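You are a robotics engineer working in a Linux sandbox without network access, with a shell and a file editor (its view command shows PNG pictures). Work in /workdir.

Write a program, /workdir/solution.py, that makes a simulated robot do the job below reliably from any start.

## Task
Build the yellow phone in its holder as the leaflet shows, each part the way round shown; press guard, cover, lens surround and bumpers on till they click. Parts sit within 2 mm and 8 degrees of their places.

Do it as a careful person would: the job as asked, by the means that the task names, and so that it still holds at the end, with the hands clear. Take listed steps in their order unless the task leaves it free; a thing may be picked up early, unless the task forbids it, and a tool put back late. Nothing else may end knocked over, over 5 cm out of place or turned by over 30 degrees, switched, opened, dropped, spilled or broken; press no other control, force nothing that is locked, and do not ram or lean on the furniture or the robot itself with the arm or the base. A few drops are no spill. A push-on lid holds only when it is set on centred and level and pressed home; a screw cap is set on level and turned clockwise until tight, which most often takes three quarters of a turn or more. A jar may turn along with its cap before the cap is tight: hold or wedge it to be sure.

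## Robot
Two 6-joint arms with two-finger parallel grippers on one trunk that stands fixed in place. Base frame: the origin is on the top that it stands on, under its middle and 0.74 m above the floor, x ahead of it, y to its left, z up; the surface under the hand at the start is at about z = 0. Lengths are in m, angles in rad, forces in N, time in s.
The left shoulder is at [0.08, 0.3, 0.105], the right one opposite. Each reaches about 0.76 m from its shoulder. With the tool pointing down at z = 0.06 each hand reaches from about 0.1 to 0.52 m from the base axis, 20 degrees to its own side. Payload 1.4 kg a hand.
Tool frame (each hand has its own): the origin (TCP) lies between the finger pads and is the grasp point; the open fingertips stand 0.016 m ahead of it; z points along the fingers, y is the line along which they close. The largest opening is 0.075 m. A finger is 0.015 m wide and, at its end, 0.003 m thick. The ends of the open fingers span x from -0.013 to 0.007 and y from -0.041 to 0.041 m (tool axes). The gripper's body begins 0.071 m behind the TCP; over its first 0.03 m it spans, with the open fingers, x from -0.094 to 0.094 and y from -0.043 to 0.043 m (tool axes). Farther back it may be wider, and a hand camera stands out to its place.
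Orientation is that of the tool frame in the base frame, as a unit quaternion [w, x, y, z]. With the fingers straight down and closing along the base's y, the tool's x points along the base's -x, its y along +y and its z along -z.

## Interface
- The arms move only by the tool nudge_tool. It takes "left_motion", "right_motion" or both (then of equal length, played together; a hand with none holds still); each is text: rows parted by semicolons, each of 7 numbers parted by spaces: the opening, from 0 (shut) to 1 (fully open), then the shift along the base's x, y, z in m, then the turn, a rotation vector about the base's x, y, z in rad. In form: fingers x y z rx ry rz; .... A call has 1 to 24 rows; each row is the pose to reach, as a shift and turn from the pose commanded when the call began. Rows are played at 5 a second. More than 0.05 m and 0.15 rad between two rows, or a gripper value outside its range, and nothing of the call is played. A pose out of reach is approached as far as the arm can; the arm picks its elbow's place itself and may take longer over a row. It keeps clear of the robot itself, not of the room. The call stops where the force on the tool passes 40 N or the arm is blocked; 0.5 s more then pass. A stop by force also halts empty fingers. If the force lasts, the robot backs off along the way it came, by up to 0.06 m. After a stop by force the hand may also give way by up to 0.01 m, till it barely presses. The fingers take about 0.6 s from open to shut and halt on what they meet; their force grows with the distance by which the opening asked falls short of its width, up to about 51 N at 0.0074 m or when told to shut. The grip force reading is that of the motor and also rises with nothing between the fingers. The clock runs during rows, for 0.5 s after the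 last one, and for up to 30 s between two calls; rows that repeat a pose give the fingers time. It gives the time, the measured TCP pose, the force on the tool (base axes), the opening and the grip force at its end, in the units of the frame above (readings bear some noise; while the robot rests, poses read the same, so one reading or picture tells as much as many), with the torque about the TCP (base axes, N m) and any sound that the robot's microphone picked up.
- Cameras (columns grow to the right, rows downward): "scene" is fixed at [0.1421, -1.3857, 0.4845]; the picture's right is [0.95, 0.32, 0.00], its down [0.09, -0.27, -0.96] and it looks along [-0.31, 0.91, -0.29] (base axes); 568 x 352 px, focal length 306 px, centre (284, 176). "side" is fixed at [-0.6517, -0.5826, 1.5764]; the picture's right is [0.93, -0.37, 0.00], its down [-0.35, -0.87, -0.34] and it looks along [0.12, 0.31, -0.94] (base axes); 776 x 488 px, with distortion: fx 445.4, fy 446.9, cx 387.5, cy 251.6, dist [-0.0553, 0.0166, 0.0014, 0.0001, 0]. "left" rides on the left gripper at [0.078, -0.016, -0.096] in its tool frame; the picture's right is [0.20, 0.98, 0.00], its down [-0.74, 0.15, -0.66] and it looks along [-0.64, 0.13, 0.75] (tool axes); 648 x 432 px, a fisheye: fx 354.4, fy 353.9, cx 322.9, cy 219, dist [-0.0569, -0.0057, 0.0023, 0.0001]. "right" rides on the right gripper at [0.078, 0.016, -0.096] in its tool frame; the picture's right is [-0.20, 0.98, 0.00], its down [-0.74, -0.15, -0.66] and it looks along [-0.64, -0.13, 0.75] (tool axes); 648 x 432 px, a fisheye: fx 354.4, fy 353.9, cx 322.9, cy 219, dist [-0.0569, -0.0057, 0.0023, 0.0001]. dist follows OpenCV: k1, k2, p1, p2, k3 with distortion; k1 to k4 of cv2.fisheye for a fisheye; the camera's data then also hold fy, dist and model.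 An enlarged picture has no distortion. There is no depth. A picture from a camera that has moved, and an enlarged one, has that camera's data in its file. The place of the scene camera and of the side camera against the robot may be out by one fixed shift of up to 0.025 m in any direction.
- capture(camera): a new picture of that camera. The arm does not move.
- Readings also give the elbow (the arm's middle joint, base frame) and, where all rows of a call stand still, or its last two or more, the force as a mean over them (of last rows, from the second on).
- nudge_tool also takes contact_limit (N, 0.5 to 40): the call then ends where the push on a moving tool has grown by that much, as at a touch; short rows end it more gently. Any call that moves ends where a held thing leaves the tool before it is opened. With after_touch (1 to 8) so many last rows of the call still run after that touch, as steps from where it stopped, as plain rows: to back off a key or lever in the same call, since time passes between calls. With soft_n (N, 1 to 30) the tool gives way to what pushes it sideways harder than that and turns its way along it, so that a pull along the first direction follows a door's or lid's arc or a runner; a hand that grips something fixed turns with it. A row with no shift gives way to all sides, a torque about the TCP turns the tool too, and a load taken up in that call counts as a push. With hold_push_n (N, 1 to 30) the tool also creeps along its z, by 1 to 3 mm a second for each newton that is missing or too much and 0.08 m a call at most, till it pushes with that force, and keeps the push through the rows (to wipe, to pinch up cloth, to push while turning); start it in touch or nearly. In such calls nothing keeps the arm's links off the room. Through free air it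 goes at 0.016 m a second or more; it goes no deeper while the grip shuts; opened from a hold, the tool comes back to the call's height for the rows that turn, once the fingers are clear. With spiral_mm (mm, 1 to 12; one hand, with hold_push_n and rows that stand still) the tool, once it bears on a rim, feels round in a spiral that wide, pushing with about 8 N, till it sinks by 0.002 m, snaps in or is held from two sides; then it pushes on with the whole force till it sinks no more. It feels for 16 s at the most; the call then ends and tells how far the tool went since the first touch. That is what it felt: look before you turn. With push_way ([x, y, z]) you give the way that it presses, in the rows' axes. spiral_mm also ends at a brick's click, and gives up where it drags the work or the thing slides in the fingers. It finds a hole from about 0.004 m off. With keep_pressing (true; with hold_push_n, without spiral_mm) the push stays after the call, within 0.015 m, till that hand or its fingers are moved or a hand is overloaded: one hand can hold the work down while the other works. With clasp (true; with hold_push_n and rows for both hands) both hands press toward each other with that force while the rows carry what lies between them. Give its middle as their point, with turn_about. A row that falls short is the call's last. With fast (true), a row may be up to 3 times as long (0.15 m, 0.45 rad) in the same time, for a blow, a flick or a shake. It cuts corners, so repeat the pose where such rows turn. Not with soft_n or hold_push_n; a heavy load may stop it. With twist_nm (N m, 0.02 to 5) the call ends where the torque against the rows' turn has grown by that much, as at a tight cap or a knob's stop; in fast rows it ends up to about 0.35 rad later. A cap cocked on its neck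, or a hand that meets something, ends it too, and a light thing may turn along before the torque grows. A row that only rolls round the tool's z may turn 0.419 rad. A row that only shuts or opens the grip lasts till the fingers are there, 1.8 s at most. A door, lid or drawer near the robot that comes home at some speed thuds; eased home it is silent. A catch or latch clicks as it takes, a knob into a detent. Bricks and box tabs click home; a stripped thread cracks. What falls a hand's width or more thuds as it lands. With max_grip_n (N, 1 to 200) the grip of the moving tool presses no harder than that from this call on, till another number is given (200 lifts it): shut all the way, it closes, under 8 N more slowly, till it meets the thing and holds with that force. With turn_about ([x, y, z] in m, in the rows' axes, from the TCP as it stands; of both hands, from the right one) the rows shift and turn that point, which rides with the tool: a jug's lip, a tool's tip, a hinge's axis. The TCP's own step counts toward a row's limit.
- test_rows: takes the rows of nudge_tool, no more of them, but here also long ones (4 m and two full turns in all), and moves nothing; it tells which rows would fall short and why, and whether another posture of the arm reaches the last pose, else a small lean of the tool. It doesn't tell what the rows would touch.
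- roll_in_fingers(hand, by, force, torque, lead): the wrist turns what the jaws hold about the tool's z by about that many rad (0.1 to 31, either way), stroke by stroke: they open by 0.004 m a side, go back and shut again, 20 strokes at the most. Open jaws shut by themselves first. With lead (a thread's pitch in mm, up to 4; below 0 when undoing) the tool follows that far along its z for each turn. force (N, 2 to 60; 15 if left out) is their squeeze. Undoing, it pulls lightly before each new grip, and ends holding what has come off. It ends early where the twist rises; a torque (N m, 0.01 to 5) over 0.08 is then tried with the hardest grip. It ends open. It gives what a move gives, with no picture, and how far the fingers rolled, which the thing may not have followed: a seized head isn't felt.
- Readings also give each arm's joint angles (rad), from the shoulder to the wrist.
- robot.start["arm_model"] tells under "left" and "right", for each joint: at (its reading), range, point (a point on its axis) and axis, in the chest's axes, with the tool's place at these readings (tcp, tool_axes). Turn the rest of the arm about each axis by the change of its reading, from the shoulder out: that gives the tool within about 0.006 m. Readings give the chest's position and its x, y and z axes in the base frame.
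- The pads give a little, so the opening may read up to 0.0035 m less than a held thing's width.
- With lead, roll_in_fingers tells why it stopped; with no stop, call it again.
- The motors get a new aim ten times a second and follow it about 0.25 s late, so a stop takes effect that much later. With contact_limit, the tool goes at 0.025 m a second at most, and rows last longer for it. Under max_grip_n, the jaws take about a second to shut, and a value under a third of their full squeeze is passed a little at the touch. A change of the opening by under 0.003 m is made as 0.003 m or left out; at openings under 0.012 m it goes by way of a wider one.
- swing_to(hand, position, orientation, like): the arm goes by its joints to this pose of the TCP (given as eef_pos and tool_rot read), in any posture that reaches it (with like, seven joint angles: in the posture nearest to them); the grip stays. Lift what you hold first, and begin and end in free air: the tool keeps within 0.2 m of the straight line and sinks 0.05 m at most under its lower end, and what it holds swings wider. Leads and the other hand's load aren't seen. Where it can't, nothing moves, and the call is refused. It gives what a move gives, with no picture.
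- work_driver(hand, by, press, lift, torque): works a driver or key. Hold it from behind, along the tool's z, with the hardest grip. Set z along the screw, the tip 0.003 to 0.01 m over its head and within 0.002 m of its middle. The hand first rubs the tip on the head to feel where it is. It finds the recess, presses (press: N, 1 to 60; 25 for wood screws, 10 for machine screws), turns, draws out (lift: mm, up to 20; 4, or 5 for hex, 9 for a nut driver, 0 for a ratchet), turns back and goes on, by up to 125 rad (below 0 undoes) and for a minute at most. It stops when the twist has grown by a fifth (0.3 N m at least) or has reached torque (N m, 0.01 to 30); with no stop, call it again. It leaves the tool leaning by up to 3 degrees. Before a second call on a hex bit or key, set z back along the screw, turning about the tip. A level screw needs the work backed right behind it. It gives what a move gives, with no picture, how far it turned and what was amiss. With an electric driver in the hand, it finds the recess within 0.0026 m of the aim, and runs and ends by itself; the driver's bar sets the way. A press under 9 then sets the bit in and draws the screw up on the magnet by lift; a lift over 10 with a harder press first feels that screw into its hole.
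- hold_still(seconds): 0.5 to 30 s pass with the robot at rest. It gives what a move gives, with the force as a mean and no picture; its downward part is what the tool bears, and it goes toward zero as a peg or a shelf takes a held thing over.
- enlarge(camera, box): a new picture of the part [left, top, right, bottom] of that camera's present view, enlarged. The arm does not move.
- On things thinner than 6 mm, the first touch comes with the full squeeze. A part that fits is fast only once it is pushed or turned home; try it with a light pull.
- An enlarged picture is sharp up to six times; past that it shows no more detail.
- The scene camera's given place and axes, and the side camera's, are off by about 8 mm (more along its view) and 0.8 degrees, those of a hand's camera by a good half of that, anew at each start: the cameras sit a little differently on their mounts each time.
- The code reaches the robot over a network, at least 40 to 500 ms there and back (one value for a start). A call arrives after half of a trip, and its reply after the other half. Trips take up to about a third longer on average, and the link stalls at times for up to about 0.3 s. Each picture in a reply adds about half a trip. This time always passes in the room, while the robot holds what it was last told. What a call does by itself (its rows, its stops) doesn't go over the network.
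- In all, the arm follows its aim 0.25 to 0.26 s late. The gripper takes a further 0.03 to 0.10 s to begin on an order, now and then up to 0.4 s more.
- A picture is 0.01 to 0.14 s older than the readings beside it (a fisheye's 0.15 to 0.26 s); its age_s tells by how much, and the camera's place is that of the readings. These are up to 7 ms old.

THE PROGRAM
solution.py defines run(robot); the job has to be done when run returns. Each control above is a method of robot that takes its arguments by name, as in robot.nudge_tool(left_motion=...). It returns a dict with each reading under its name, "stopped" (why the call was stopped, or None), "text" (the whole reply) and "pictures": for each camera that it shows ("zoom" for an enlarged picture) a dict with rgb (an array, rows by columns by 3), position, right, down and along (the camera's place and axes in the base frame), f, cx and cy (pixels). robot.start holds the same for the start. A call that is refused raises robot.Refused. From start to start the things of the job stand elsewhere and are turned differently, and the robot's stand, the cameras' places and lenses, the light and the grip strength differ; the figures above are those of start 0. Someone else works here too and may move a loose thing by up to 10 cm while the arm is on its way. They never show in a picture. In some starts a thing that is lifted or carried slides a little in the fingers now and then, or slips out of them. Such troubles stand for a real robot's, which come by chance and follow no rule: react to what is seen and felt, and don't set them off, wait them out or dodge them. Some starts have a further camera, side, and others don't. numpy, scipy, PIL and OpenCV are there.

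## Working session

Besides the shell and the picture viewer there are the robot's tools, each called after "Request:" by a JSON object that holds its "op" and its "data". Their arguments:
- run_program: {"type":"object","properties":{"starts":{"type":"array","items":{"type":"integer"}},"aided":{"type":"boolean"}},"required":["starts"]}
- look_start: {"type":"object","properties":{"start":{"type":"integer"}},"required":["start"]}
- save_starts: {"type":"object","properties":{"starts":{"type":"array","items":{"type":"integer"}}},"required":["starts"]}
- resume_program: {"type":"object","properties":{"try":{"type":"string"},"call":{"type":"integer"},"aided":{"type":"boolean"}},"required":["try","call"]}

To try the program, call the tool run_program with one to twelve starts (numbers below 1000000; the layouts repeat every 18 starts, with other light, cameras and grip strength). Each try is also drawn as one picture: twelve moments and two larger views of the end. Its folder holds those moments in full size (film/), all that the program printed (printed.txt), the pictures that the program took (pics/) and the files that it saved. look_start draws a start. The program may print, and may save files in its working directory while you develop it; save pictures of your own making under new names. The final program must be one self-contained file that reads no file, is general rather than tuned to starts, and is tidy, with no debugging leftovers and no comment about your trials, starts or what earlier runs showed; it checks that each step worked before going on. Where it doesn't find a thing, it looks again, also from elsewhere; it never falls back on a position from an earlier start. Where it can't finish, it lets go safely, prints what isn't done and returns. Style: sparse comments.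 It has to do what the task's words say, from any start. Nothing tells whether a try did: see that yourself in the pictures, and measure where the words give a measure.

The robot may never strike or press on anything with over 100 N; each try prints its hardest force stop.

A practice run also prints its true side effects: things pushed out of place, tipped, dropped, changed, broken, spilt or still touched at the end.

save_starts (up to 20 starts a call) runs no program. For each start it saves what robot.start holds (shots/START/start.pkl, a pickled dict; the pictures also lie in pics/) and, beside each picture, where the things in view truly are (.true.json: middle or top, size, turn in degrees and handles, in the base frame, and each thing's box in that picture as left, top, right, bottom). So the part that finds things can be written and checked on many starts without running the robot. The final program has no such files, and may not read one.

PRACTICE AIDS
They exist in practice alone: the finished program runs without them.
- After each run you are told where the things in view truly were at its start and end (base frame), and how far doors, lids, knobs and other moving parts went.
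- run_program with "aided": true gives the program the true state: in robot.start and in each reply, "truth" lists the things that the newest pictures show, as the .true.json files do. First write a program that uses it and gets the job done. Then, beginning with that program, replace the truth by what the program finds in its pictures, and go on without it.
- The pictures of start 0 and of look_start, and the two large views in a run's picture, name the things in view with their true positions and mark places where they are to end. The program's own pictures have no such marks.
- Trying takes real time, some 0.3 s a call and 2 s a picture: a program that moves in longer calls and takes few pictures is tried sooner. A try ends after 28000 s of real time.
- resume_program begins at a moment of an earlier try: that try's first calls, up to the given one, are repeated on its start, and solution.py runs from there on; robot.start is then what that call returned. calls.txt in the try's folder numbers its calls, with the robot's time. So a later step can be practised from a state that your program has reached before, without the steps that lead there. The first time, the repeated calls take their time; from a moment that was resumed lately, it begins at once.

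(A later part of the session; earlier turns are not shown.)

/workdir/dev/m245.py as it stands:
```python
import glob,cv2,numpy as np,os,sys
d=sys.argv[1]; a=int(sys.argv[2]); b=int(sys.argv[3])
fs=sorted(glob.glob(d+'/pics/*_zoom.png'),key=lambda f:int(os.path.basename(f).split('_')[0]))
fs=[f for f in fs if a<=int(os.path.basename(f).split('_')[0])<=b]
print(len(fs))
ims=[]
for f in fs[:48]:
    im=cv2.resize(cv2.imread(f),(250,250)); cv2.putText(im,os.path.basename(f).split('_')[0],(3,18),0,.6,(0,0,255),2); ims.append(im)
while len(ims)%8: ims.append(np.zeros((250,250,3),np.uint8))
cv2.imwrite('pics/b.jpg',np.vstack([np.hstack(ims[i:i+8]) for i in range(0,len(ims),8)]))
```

View /workdir/pics/c1.jpg

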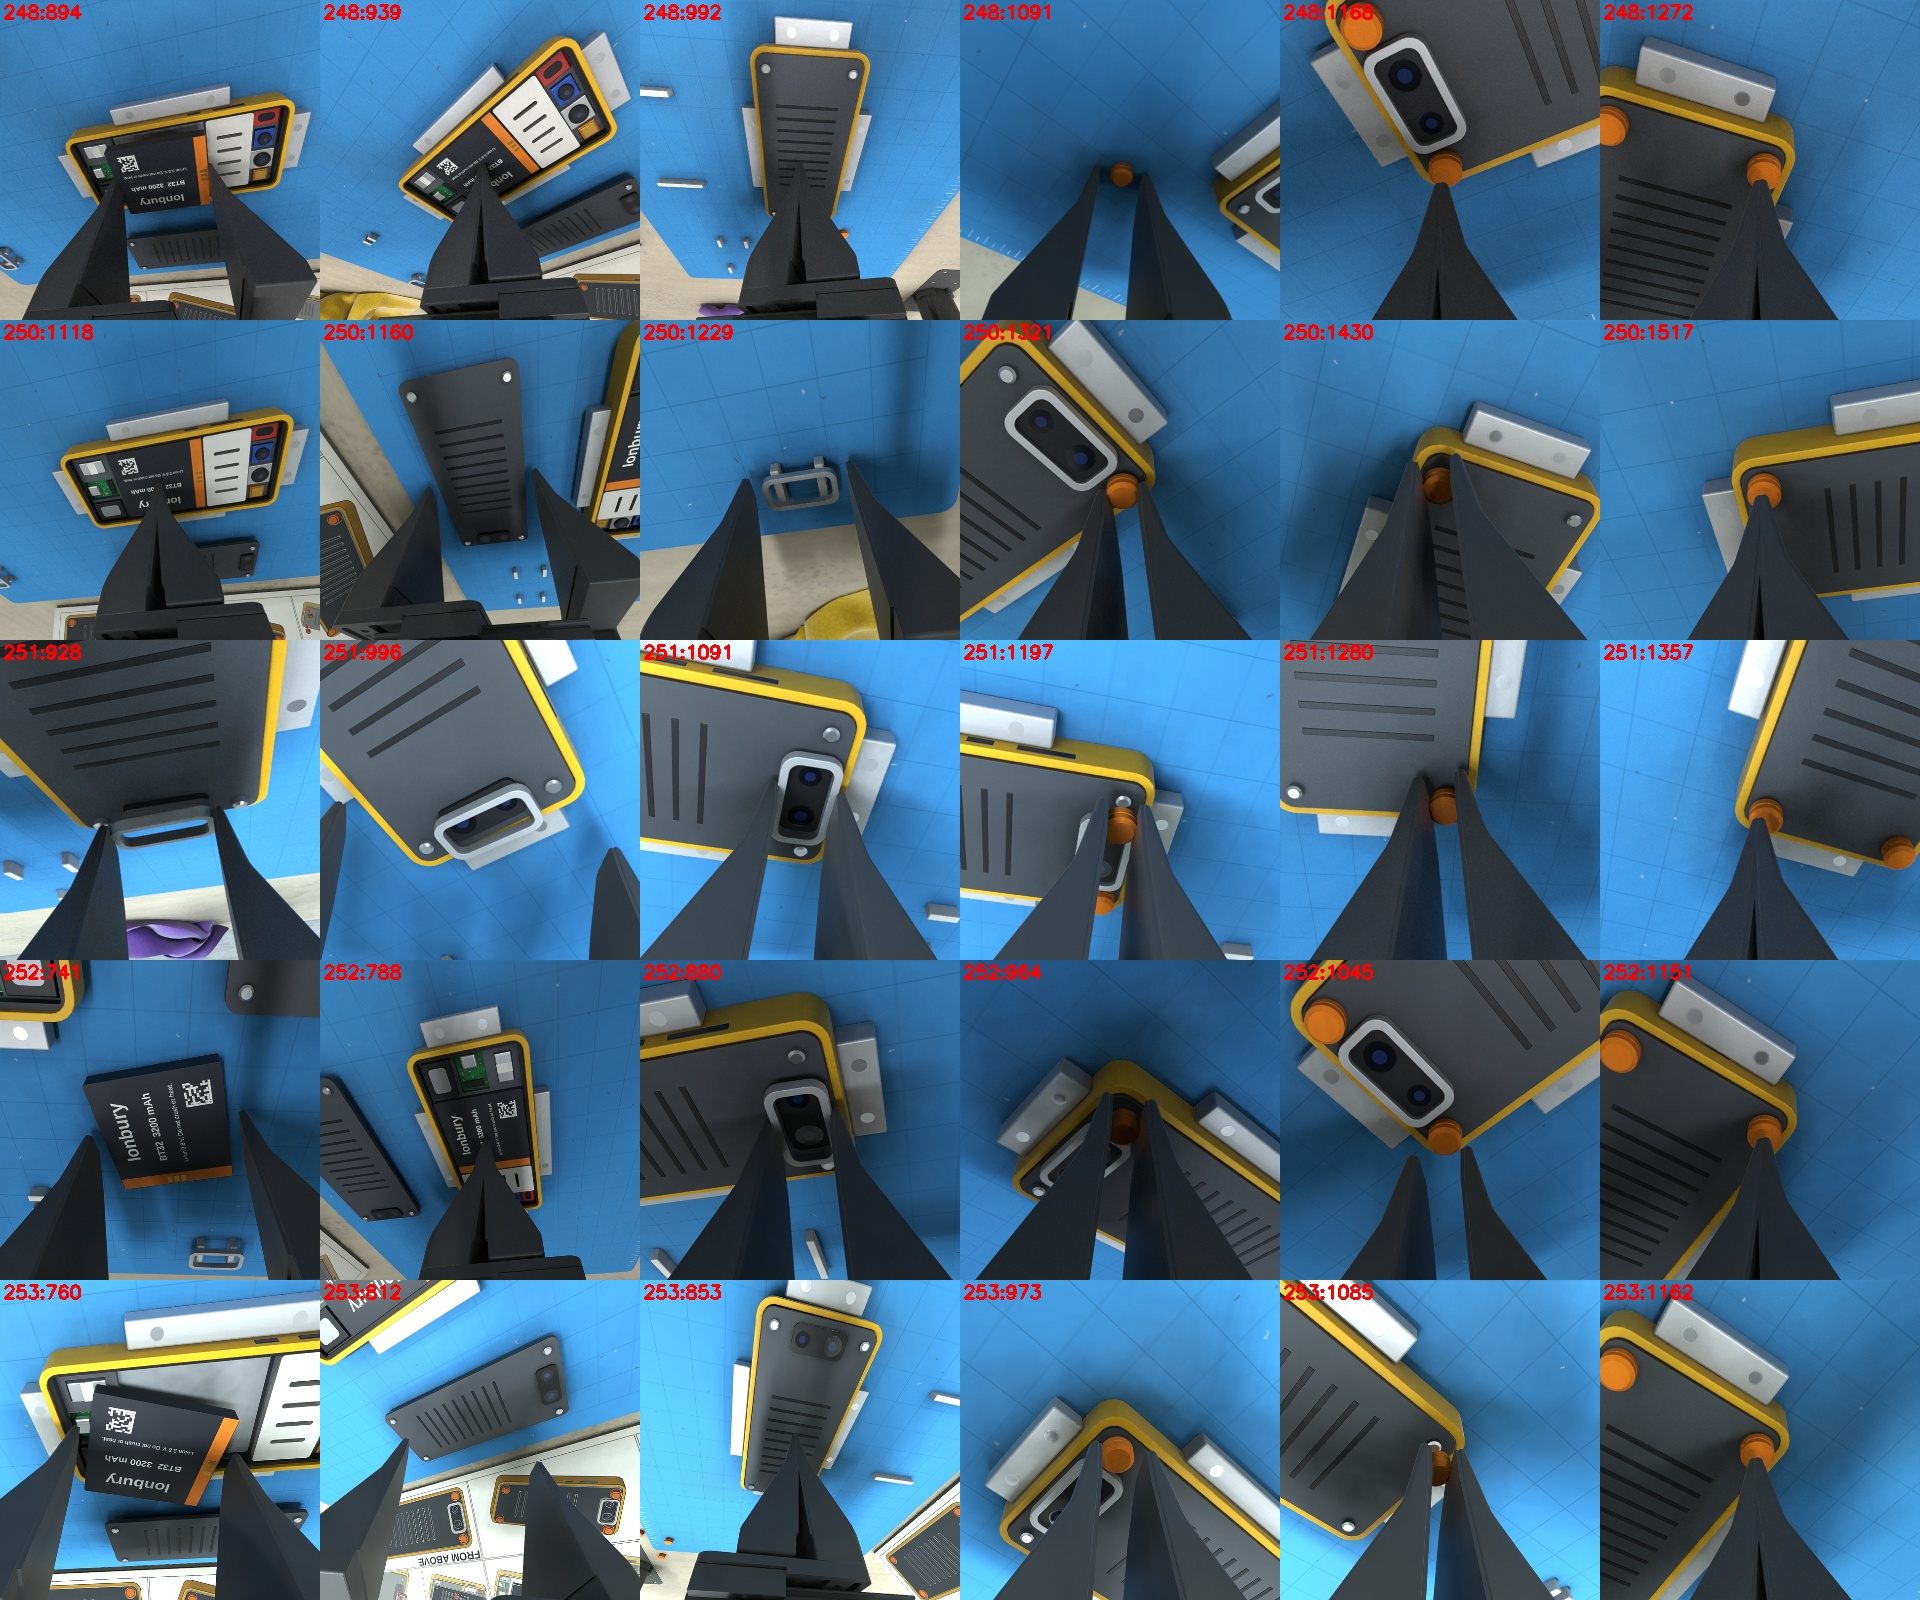

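View /workdir/pics/c.jpg

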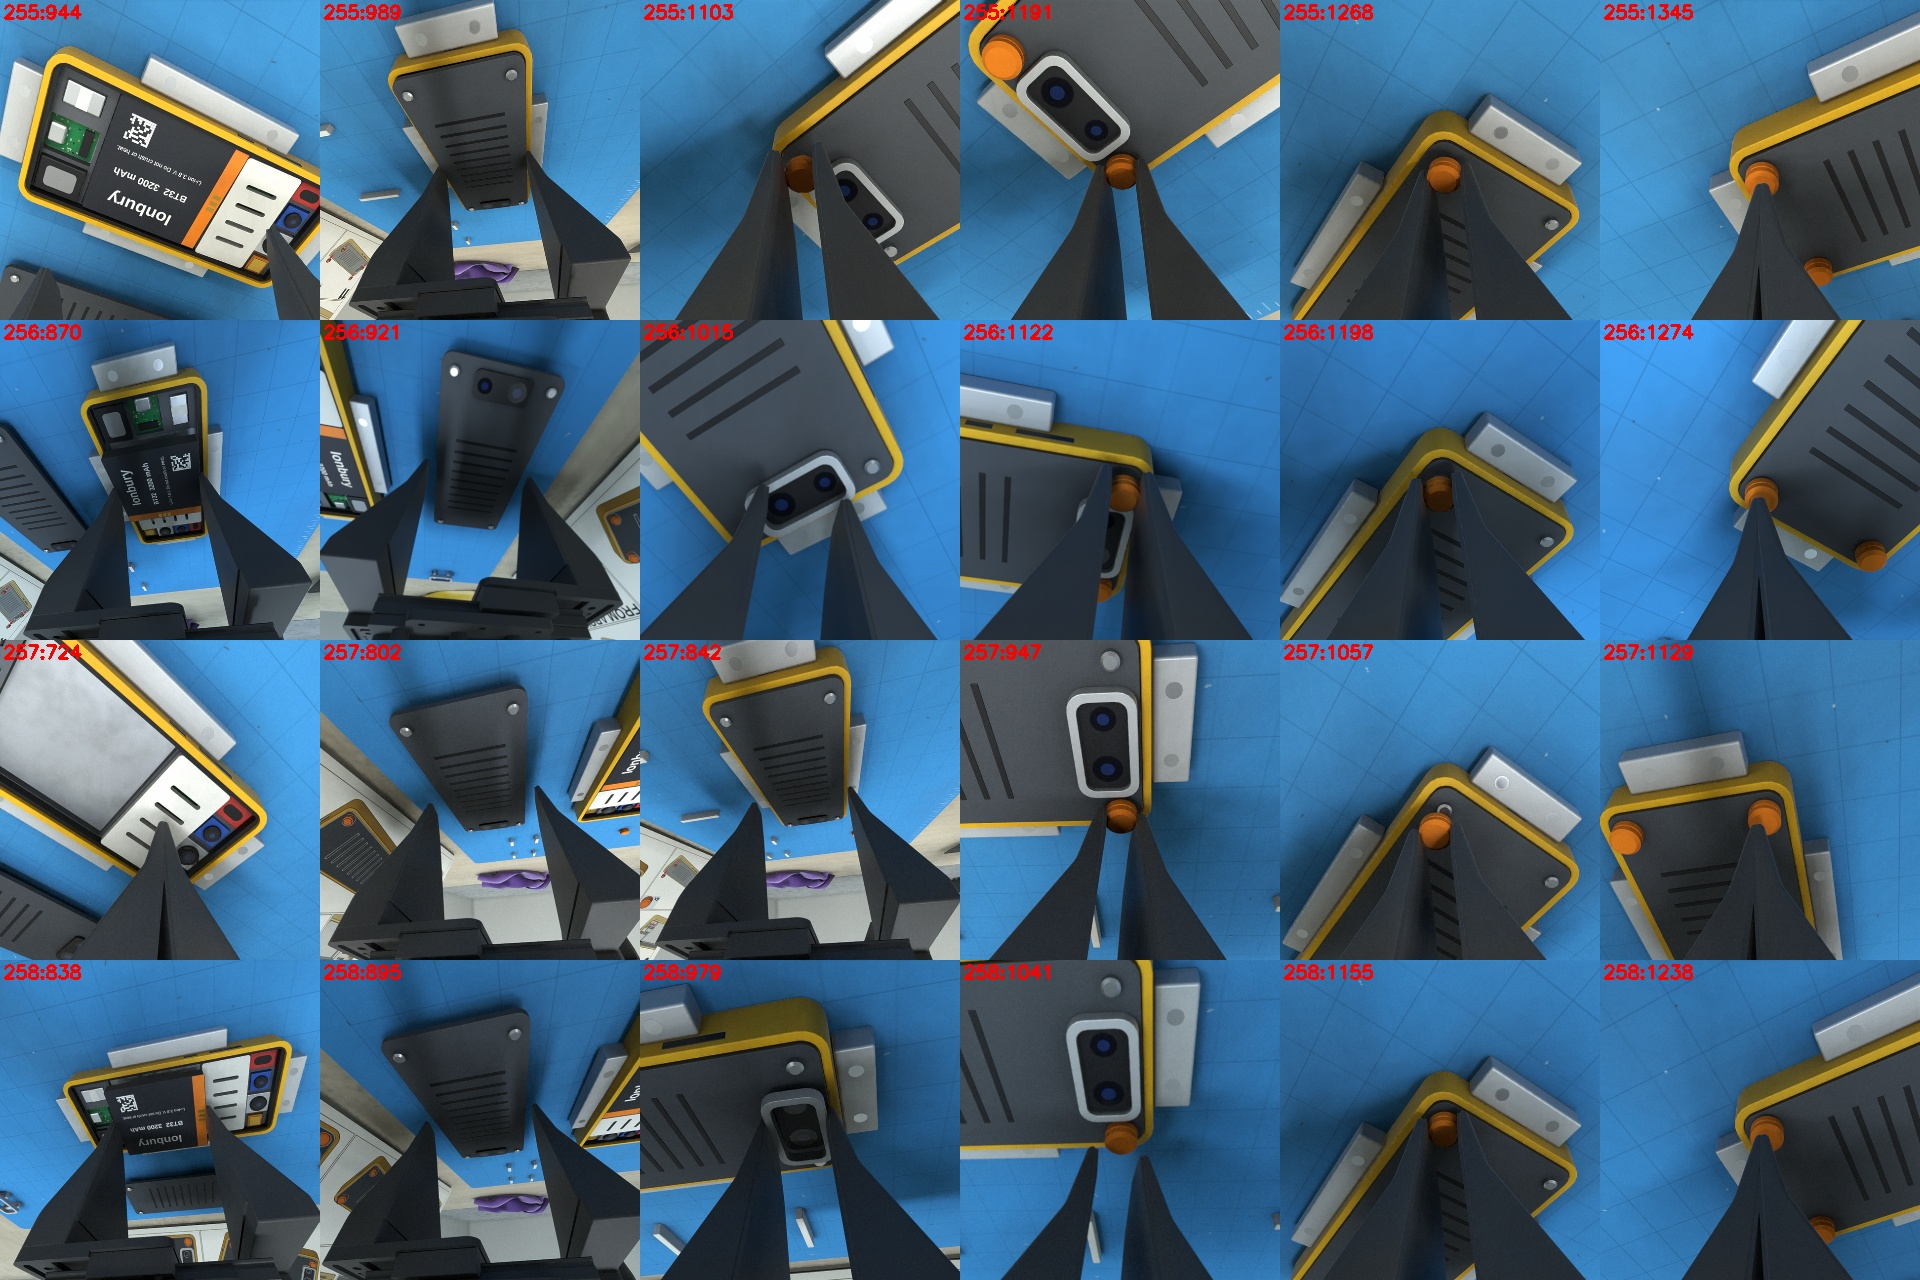

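```bash
cd /workdir; python3 dev/m245.py runs/051_start259 800 965; cp pics/b.jpg pics/b1.jpg; python3 dev/m245.py runs/051_start259 966 1160
```

```text
47
59
```

View /workdir/pics/b1.jpg

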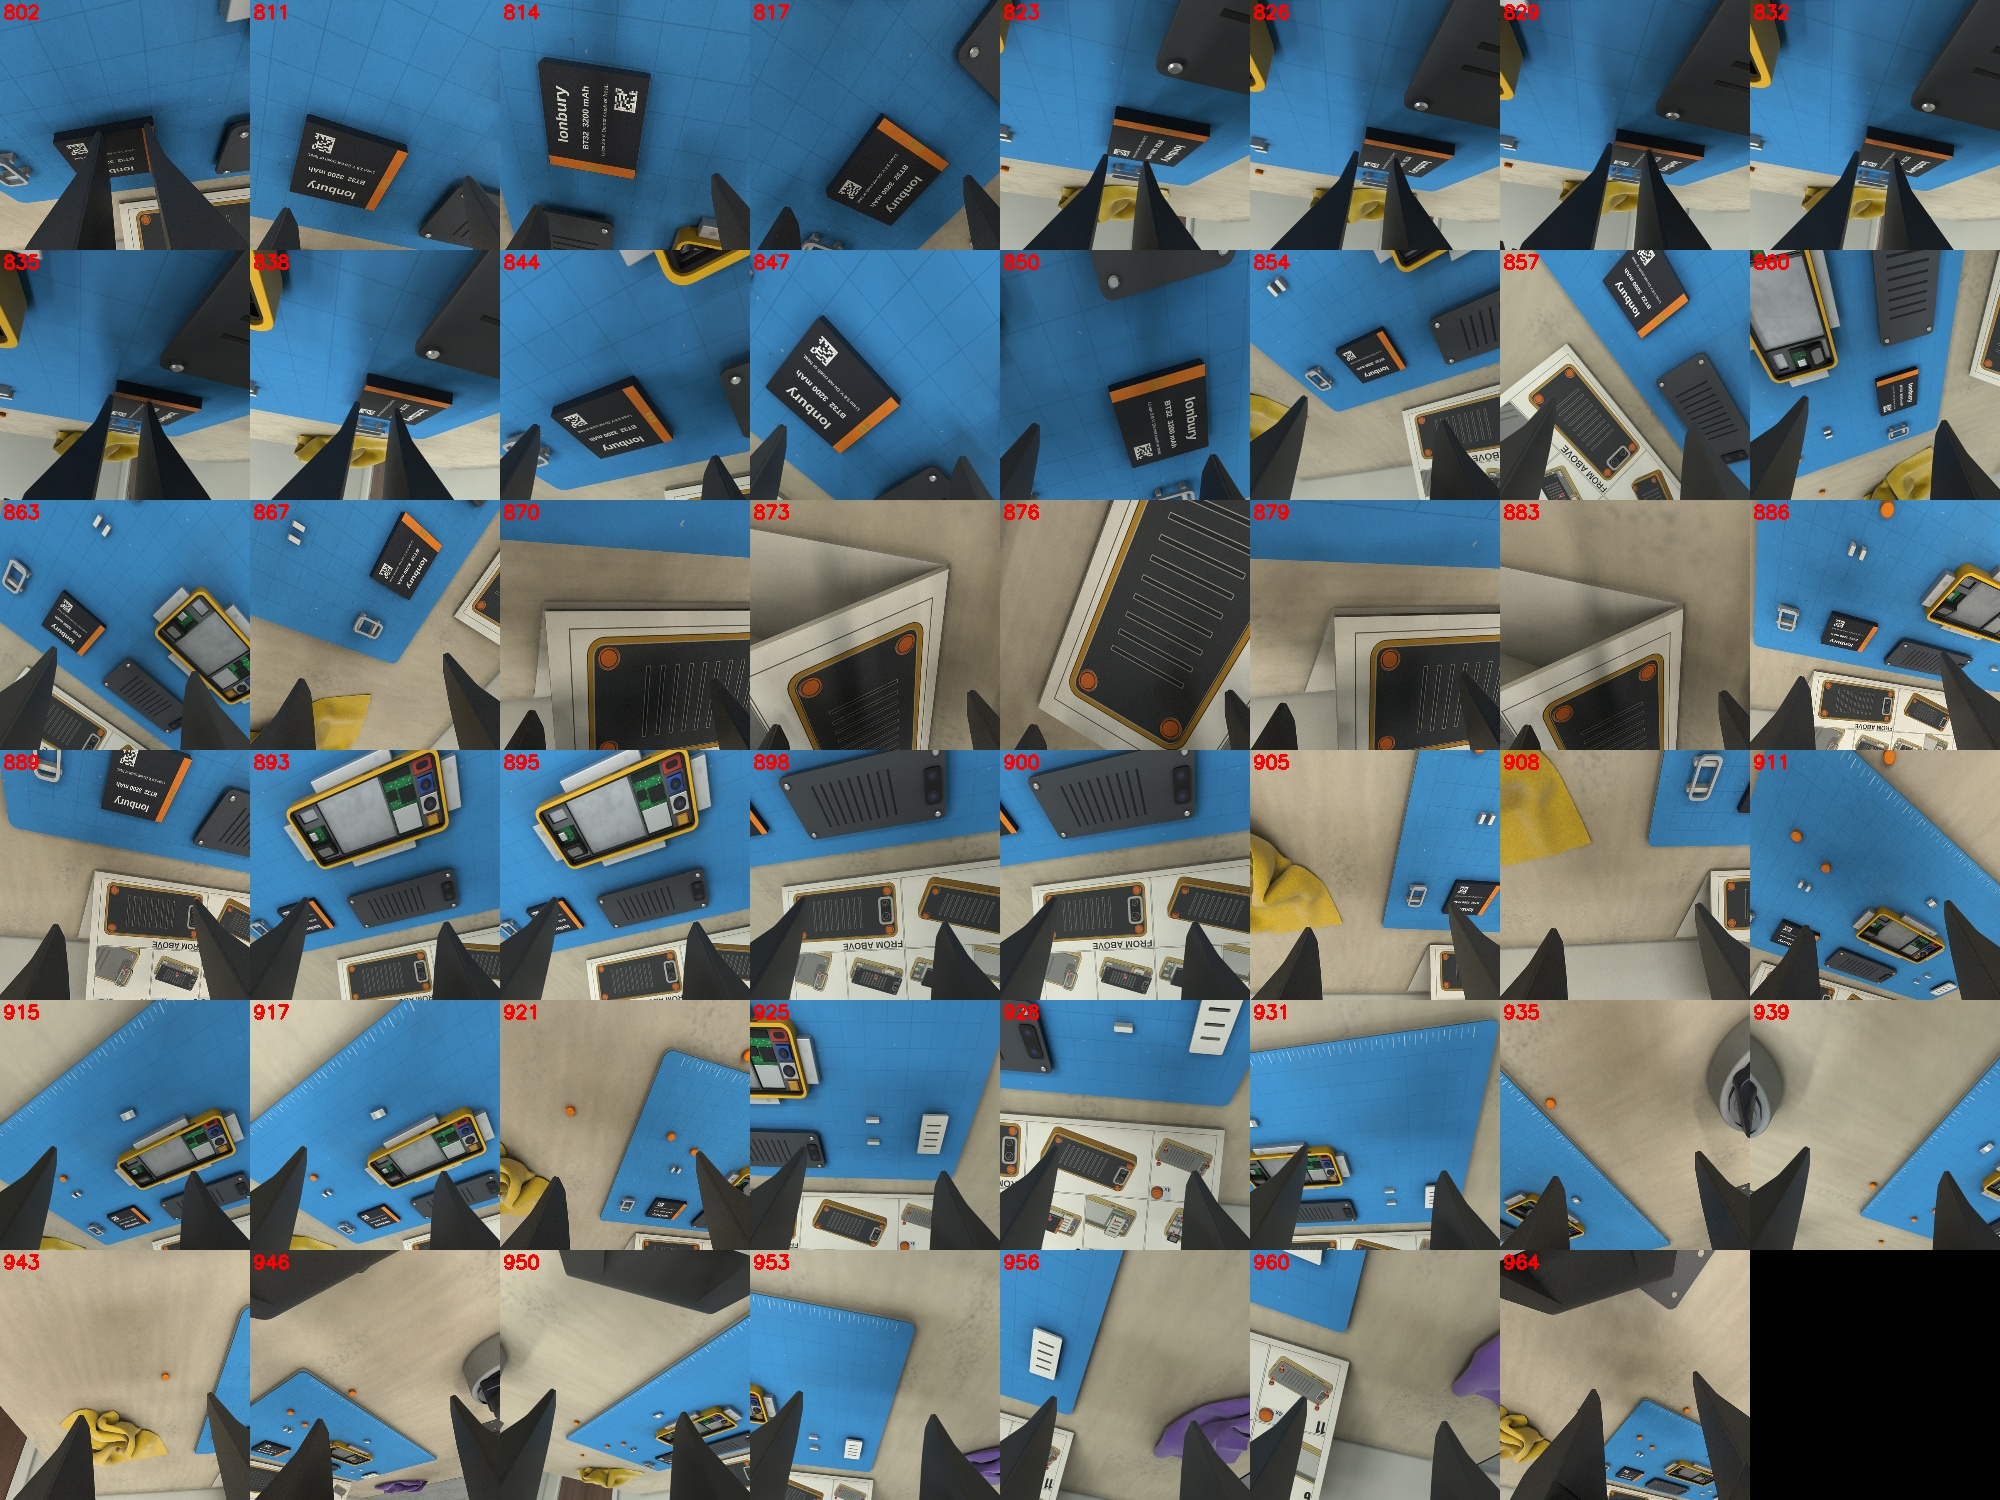

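View /workdir/pics/b.jpg

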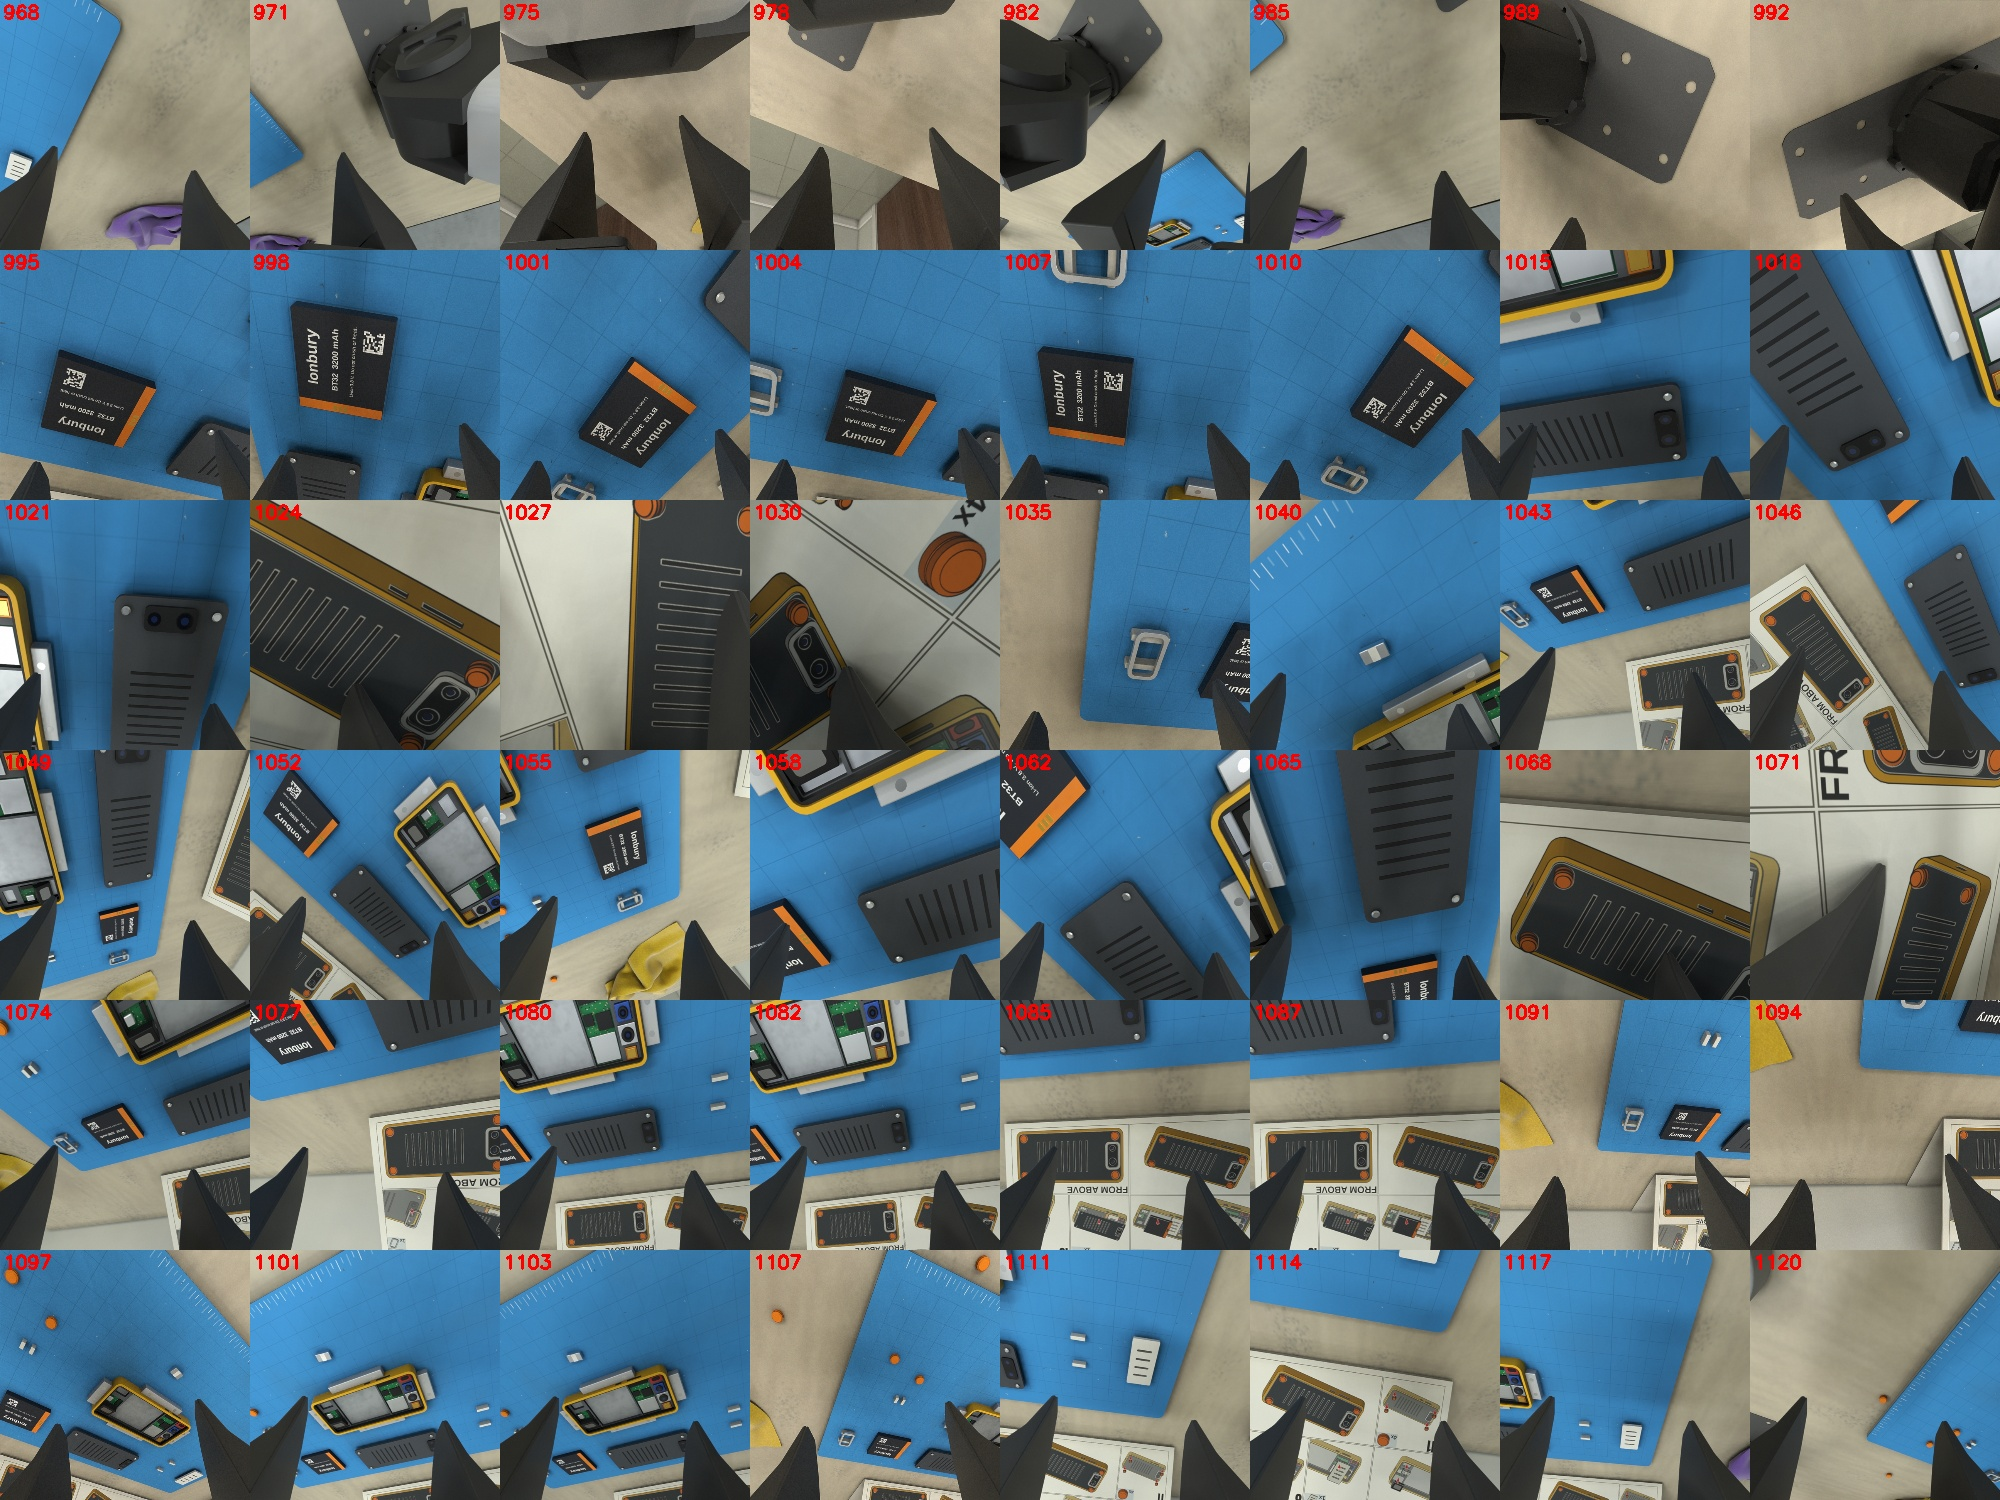

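```bash
cd /workdir; python3 - <<'E'
import glob,cv2,numpy as np,os
d='runs/051_start259'
fs=sorted(glob.glob(d+'/pics/*_zoom.png'),key=lambda f:int(os.path.basename(f).split('_')[0]))
fs=[f for f in fs if 440<=int(os.path.basename(f).split('_')[0])<=640]
print(len(fs))
ims=[]
for f in fs[:48]:
    im=cv2.resize(cv2.imread(f),(250,250)); cv2.putText(im,os.path.basename(f).split('_')[0],(3,18),0,.6,(0,0,255),2); ims.append(im)
while len(ims)%8: ims.append(np.zeros((250,250,3),np.uint8))
cv2.imwrite('pics/b.jpg',np.vstack([np.hstack(ims[i:i+8]) for i in range(0,len(ims),8)]))
E
```

```text
42
```

View /workdir/pics/b.jpg

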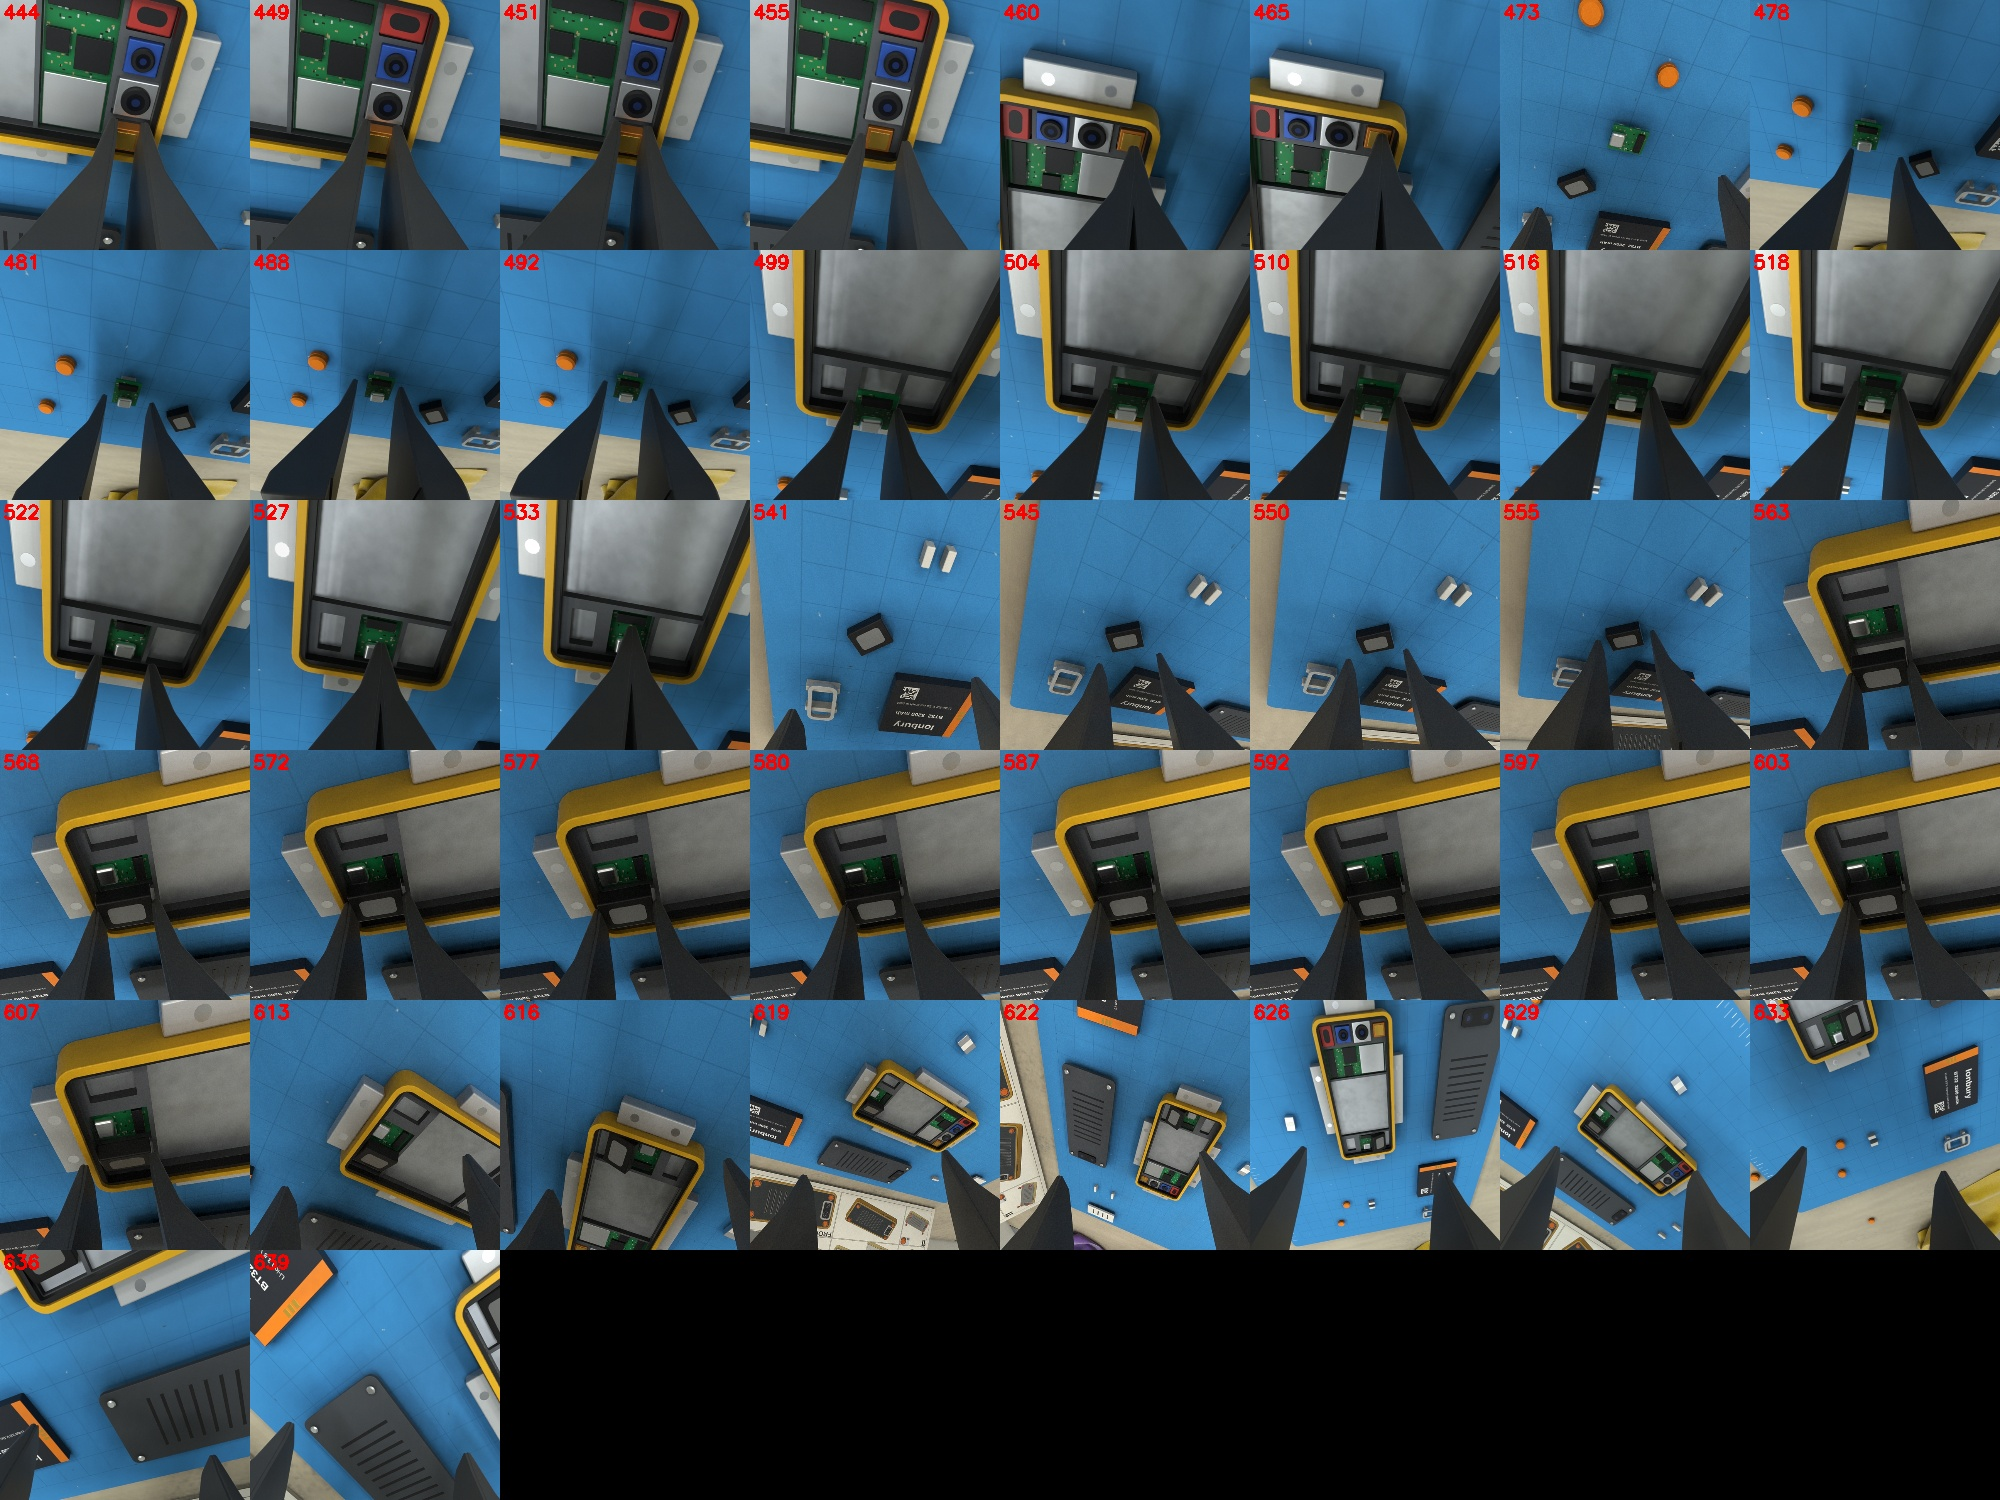

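```bash
cd /workdir; python3 - <<'E'
import glob,cv2,numpy as np,os
d='runs/051_start259/pics/'
ims=[]
for n in (563,572,603,607,613,616):
    im=cv2.imread(d+f'{n}_zoom.png'); print(im.shape)
    im=cv2.resize(im,(640,640)); im=(255*(im/255.)**0.6).astype(np.uint8); cv2.putText(im,str(n),(3,24),0,.9,(0,0,255),2); ims.append(im)
cv2.imwrite('pics/b.jpg',np.vstack([np.hstack(ims[:3]),np.hstack(ims[3:])]))
E
ls runs/051_start259/pics | grep -E '^(60|61)'; cat runs/051_start259/pics/607_zoom.json; sed -n '490,565p' runs/051_start259/calls.txt | tr '\n' ';'
```

```text
(648, 648, 3)
(648, 648, 3)
(648, 648, 3)
(648, 648, 3)
(648, 648, 3)
(648, 648, 3)
603_zoom.json
603_zoom.png
607_zoom.json
607_zoom.png
613_zoom.json
613_zoom.png
616_zoom.json
616_zoom.png
619_zoom.json
619_zoom.png
{"position": [0.283, 0.0372, 0.1209], "right": [0.0974, 0.9942, -0.0438], "down": [0.5665, -0.0192, 0.8239], "along": [0.8182, -0.1051, -0.5651], "f": 846.7, "cx": 297.2, "cy": 508.5, "age_s": 0.208}490 985.8 s nudge_tool;491 987.0 s nudge_tool;492 988.3 s nudge_tool;493 988.4 s enlarge;494 990.0 s nudge_tool;495 993.8 s nudge_tool;496 997.7 s nudge_tool;497 1001.5 s nudge_tool;498 1001.7 s enlarge;499 1003.4 s nudge_tool;500 1007.3 s nudge_tool;501 1011.1 s nudge_tool;502 1015.0 s nudge_tool;503 1015.1 s enlarge;504 1017.3 s nudge_tool;505 1018.4 s nudge_tool;506 1019.6 s nudge_tool;507 1020.7 s nudge_tool;508 1022.6 s nudge_tool;509 1023.6 s nudge_tool;510 1023.7 s enlarge;511 1028.0 s nudge_tool;512 1031.8 s nudge_tool;513 1035.7 s nudge_tool;514 1039.6 s nudge_tool;515 1039.7 s enlarge;516 1041.3 s nudge_tool;517 1045.1 s nudge_tool;518 1049.0 s nudge_tool;519 1049.1 s enlarge;520 1053.3 s nudge_tool;521 1057.1 s nudge_tool;522 1061.0 s nudge_tool;523 1064.8 s nudge_tool;524 1065.0 s enlarge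;525 1069.2 s nudge_tool;526 1073.0 s nudge_tool;527 1073.2 s enlarge;528 1074.5 s nudge_tool;529 1078.4 s nudge_tool;530 1082.2 s nudge_tool;531 1086.1 s nudge_tool;532 1090.0 s nudge_tool;533 1090.1 s enlarge;534 1094.2 s nudge_tool;535 1098.1 s nudge_tool;536 1101.9 s nudge_tool;537 1105.8 s nudge_tool;538 1106.0 s enlarge;539 1110.1 s nudge_tool;540 1114.0 s nudge_tool;541 1117.8 s nudge_tool;542 1121.7 s nudge_tool;543 1121.8 s enlarge;544 1126.0 s nudge_tool;545 1129.9 s nudge_tool;546 1133.7 s nudge_tool;547 1137.6 s nudge_tool;548 1137.7 s enlarge;549 1139.1 s nudge_tool;550 1140.2 s nudge_tool;551 1141.8 s nudge_tool;552 1142.7 s enlarge;553 1144.3 s nudge_tool;554 1145.2 s nudge_tool;555 1146.3 s nudge_tool;556 1148.4 s nudge_tool;557 1149.6 s nudge_tool;558 1149.7 s enlarge;559 1154.9 s nudge_tool;560 1156.0 s nudge_tool;561 1156.1 s enlarge;562 1161.8 s nudge_tool;563 1162.9 s nudge_tool;564 1163.0 s enlarge;565 1168.1 s nudge_tool;
```

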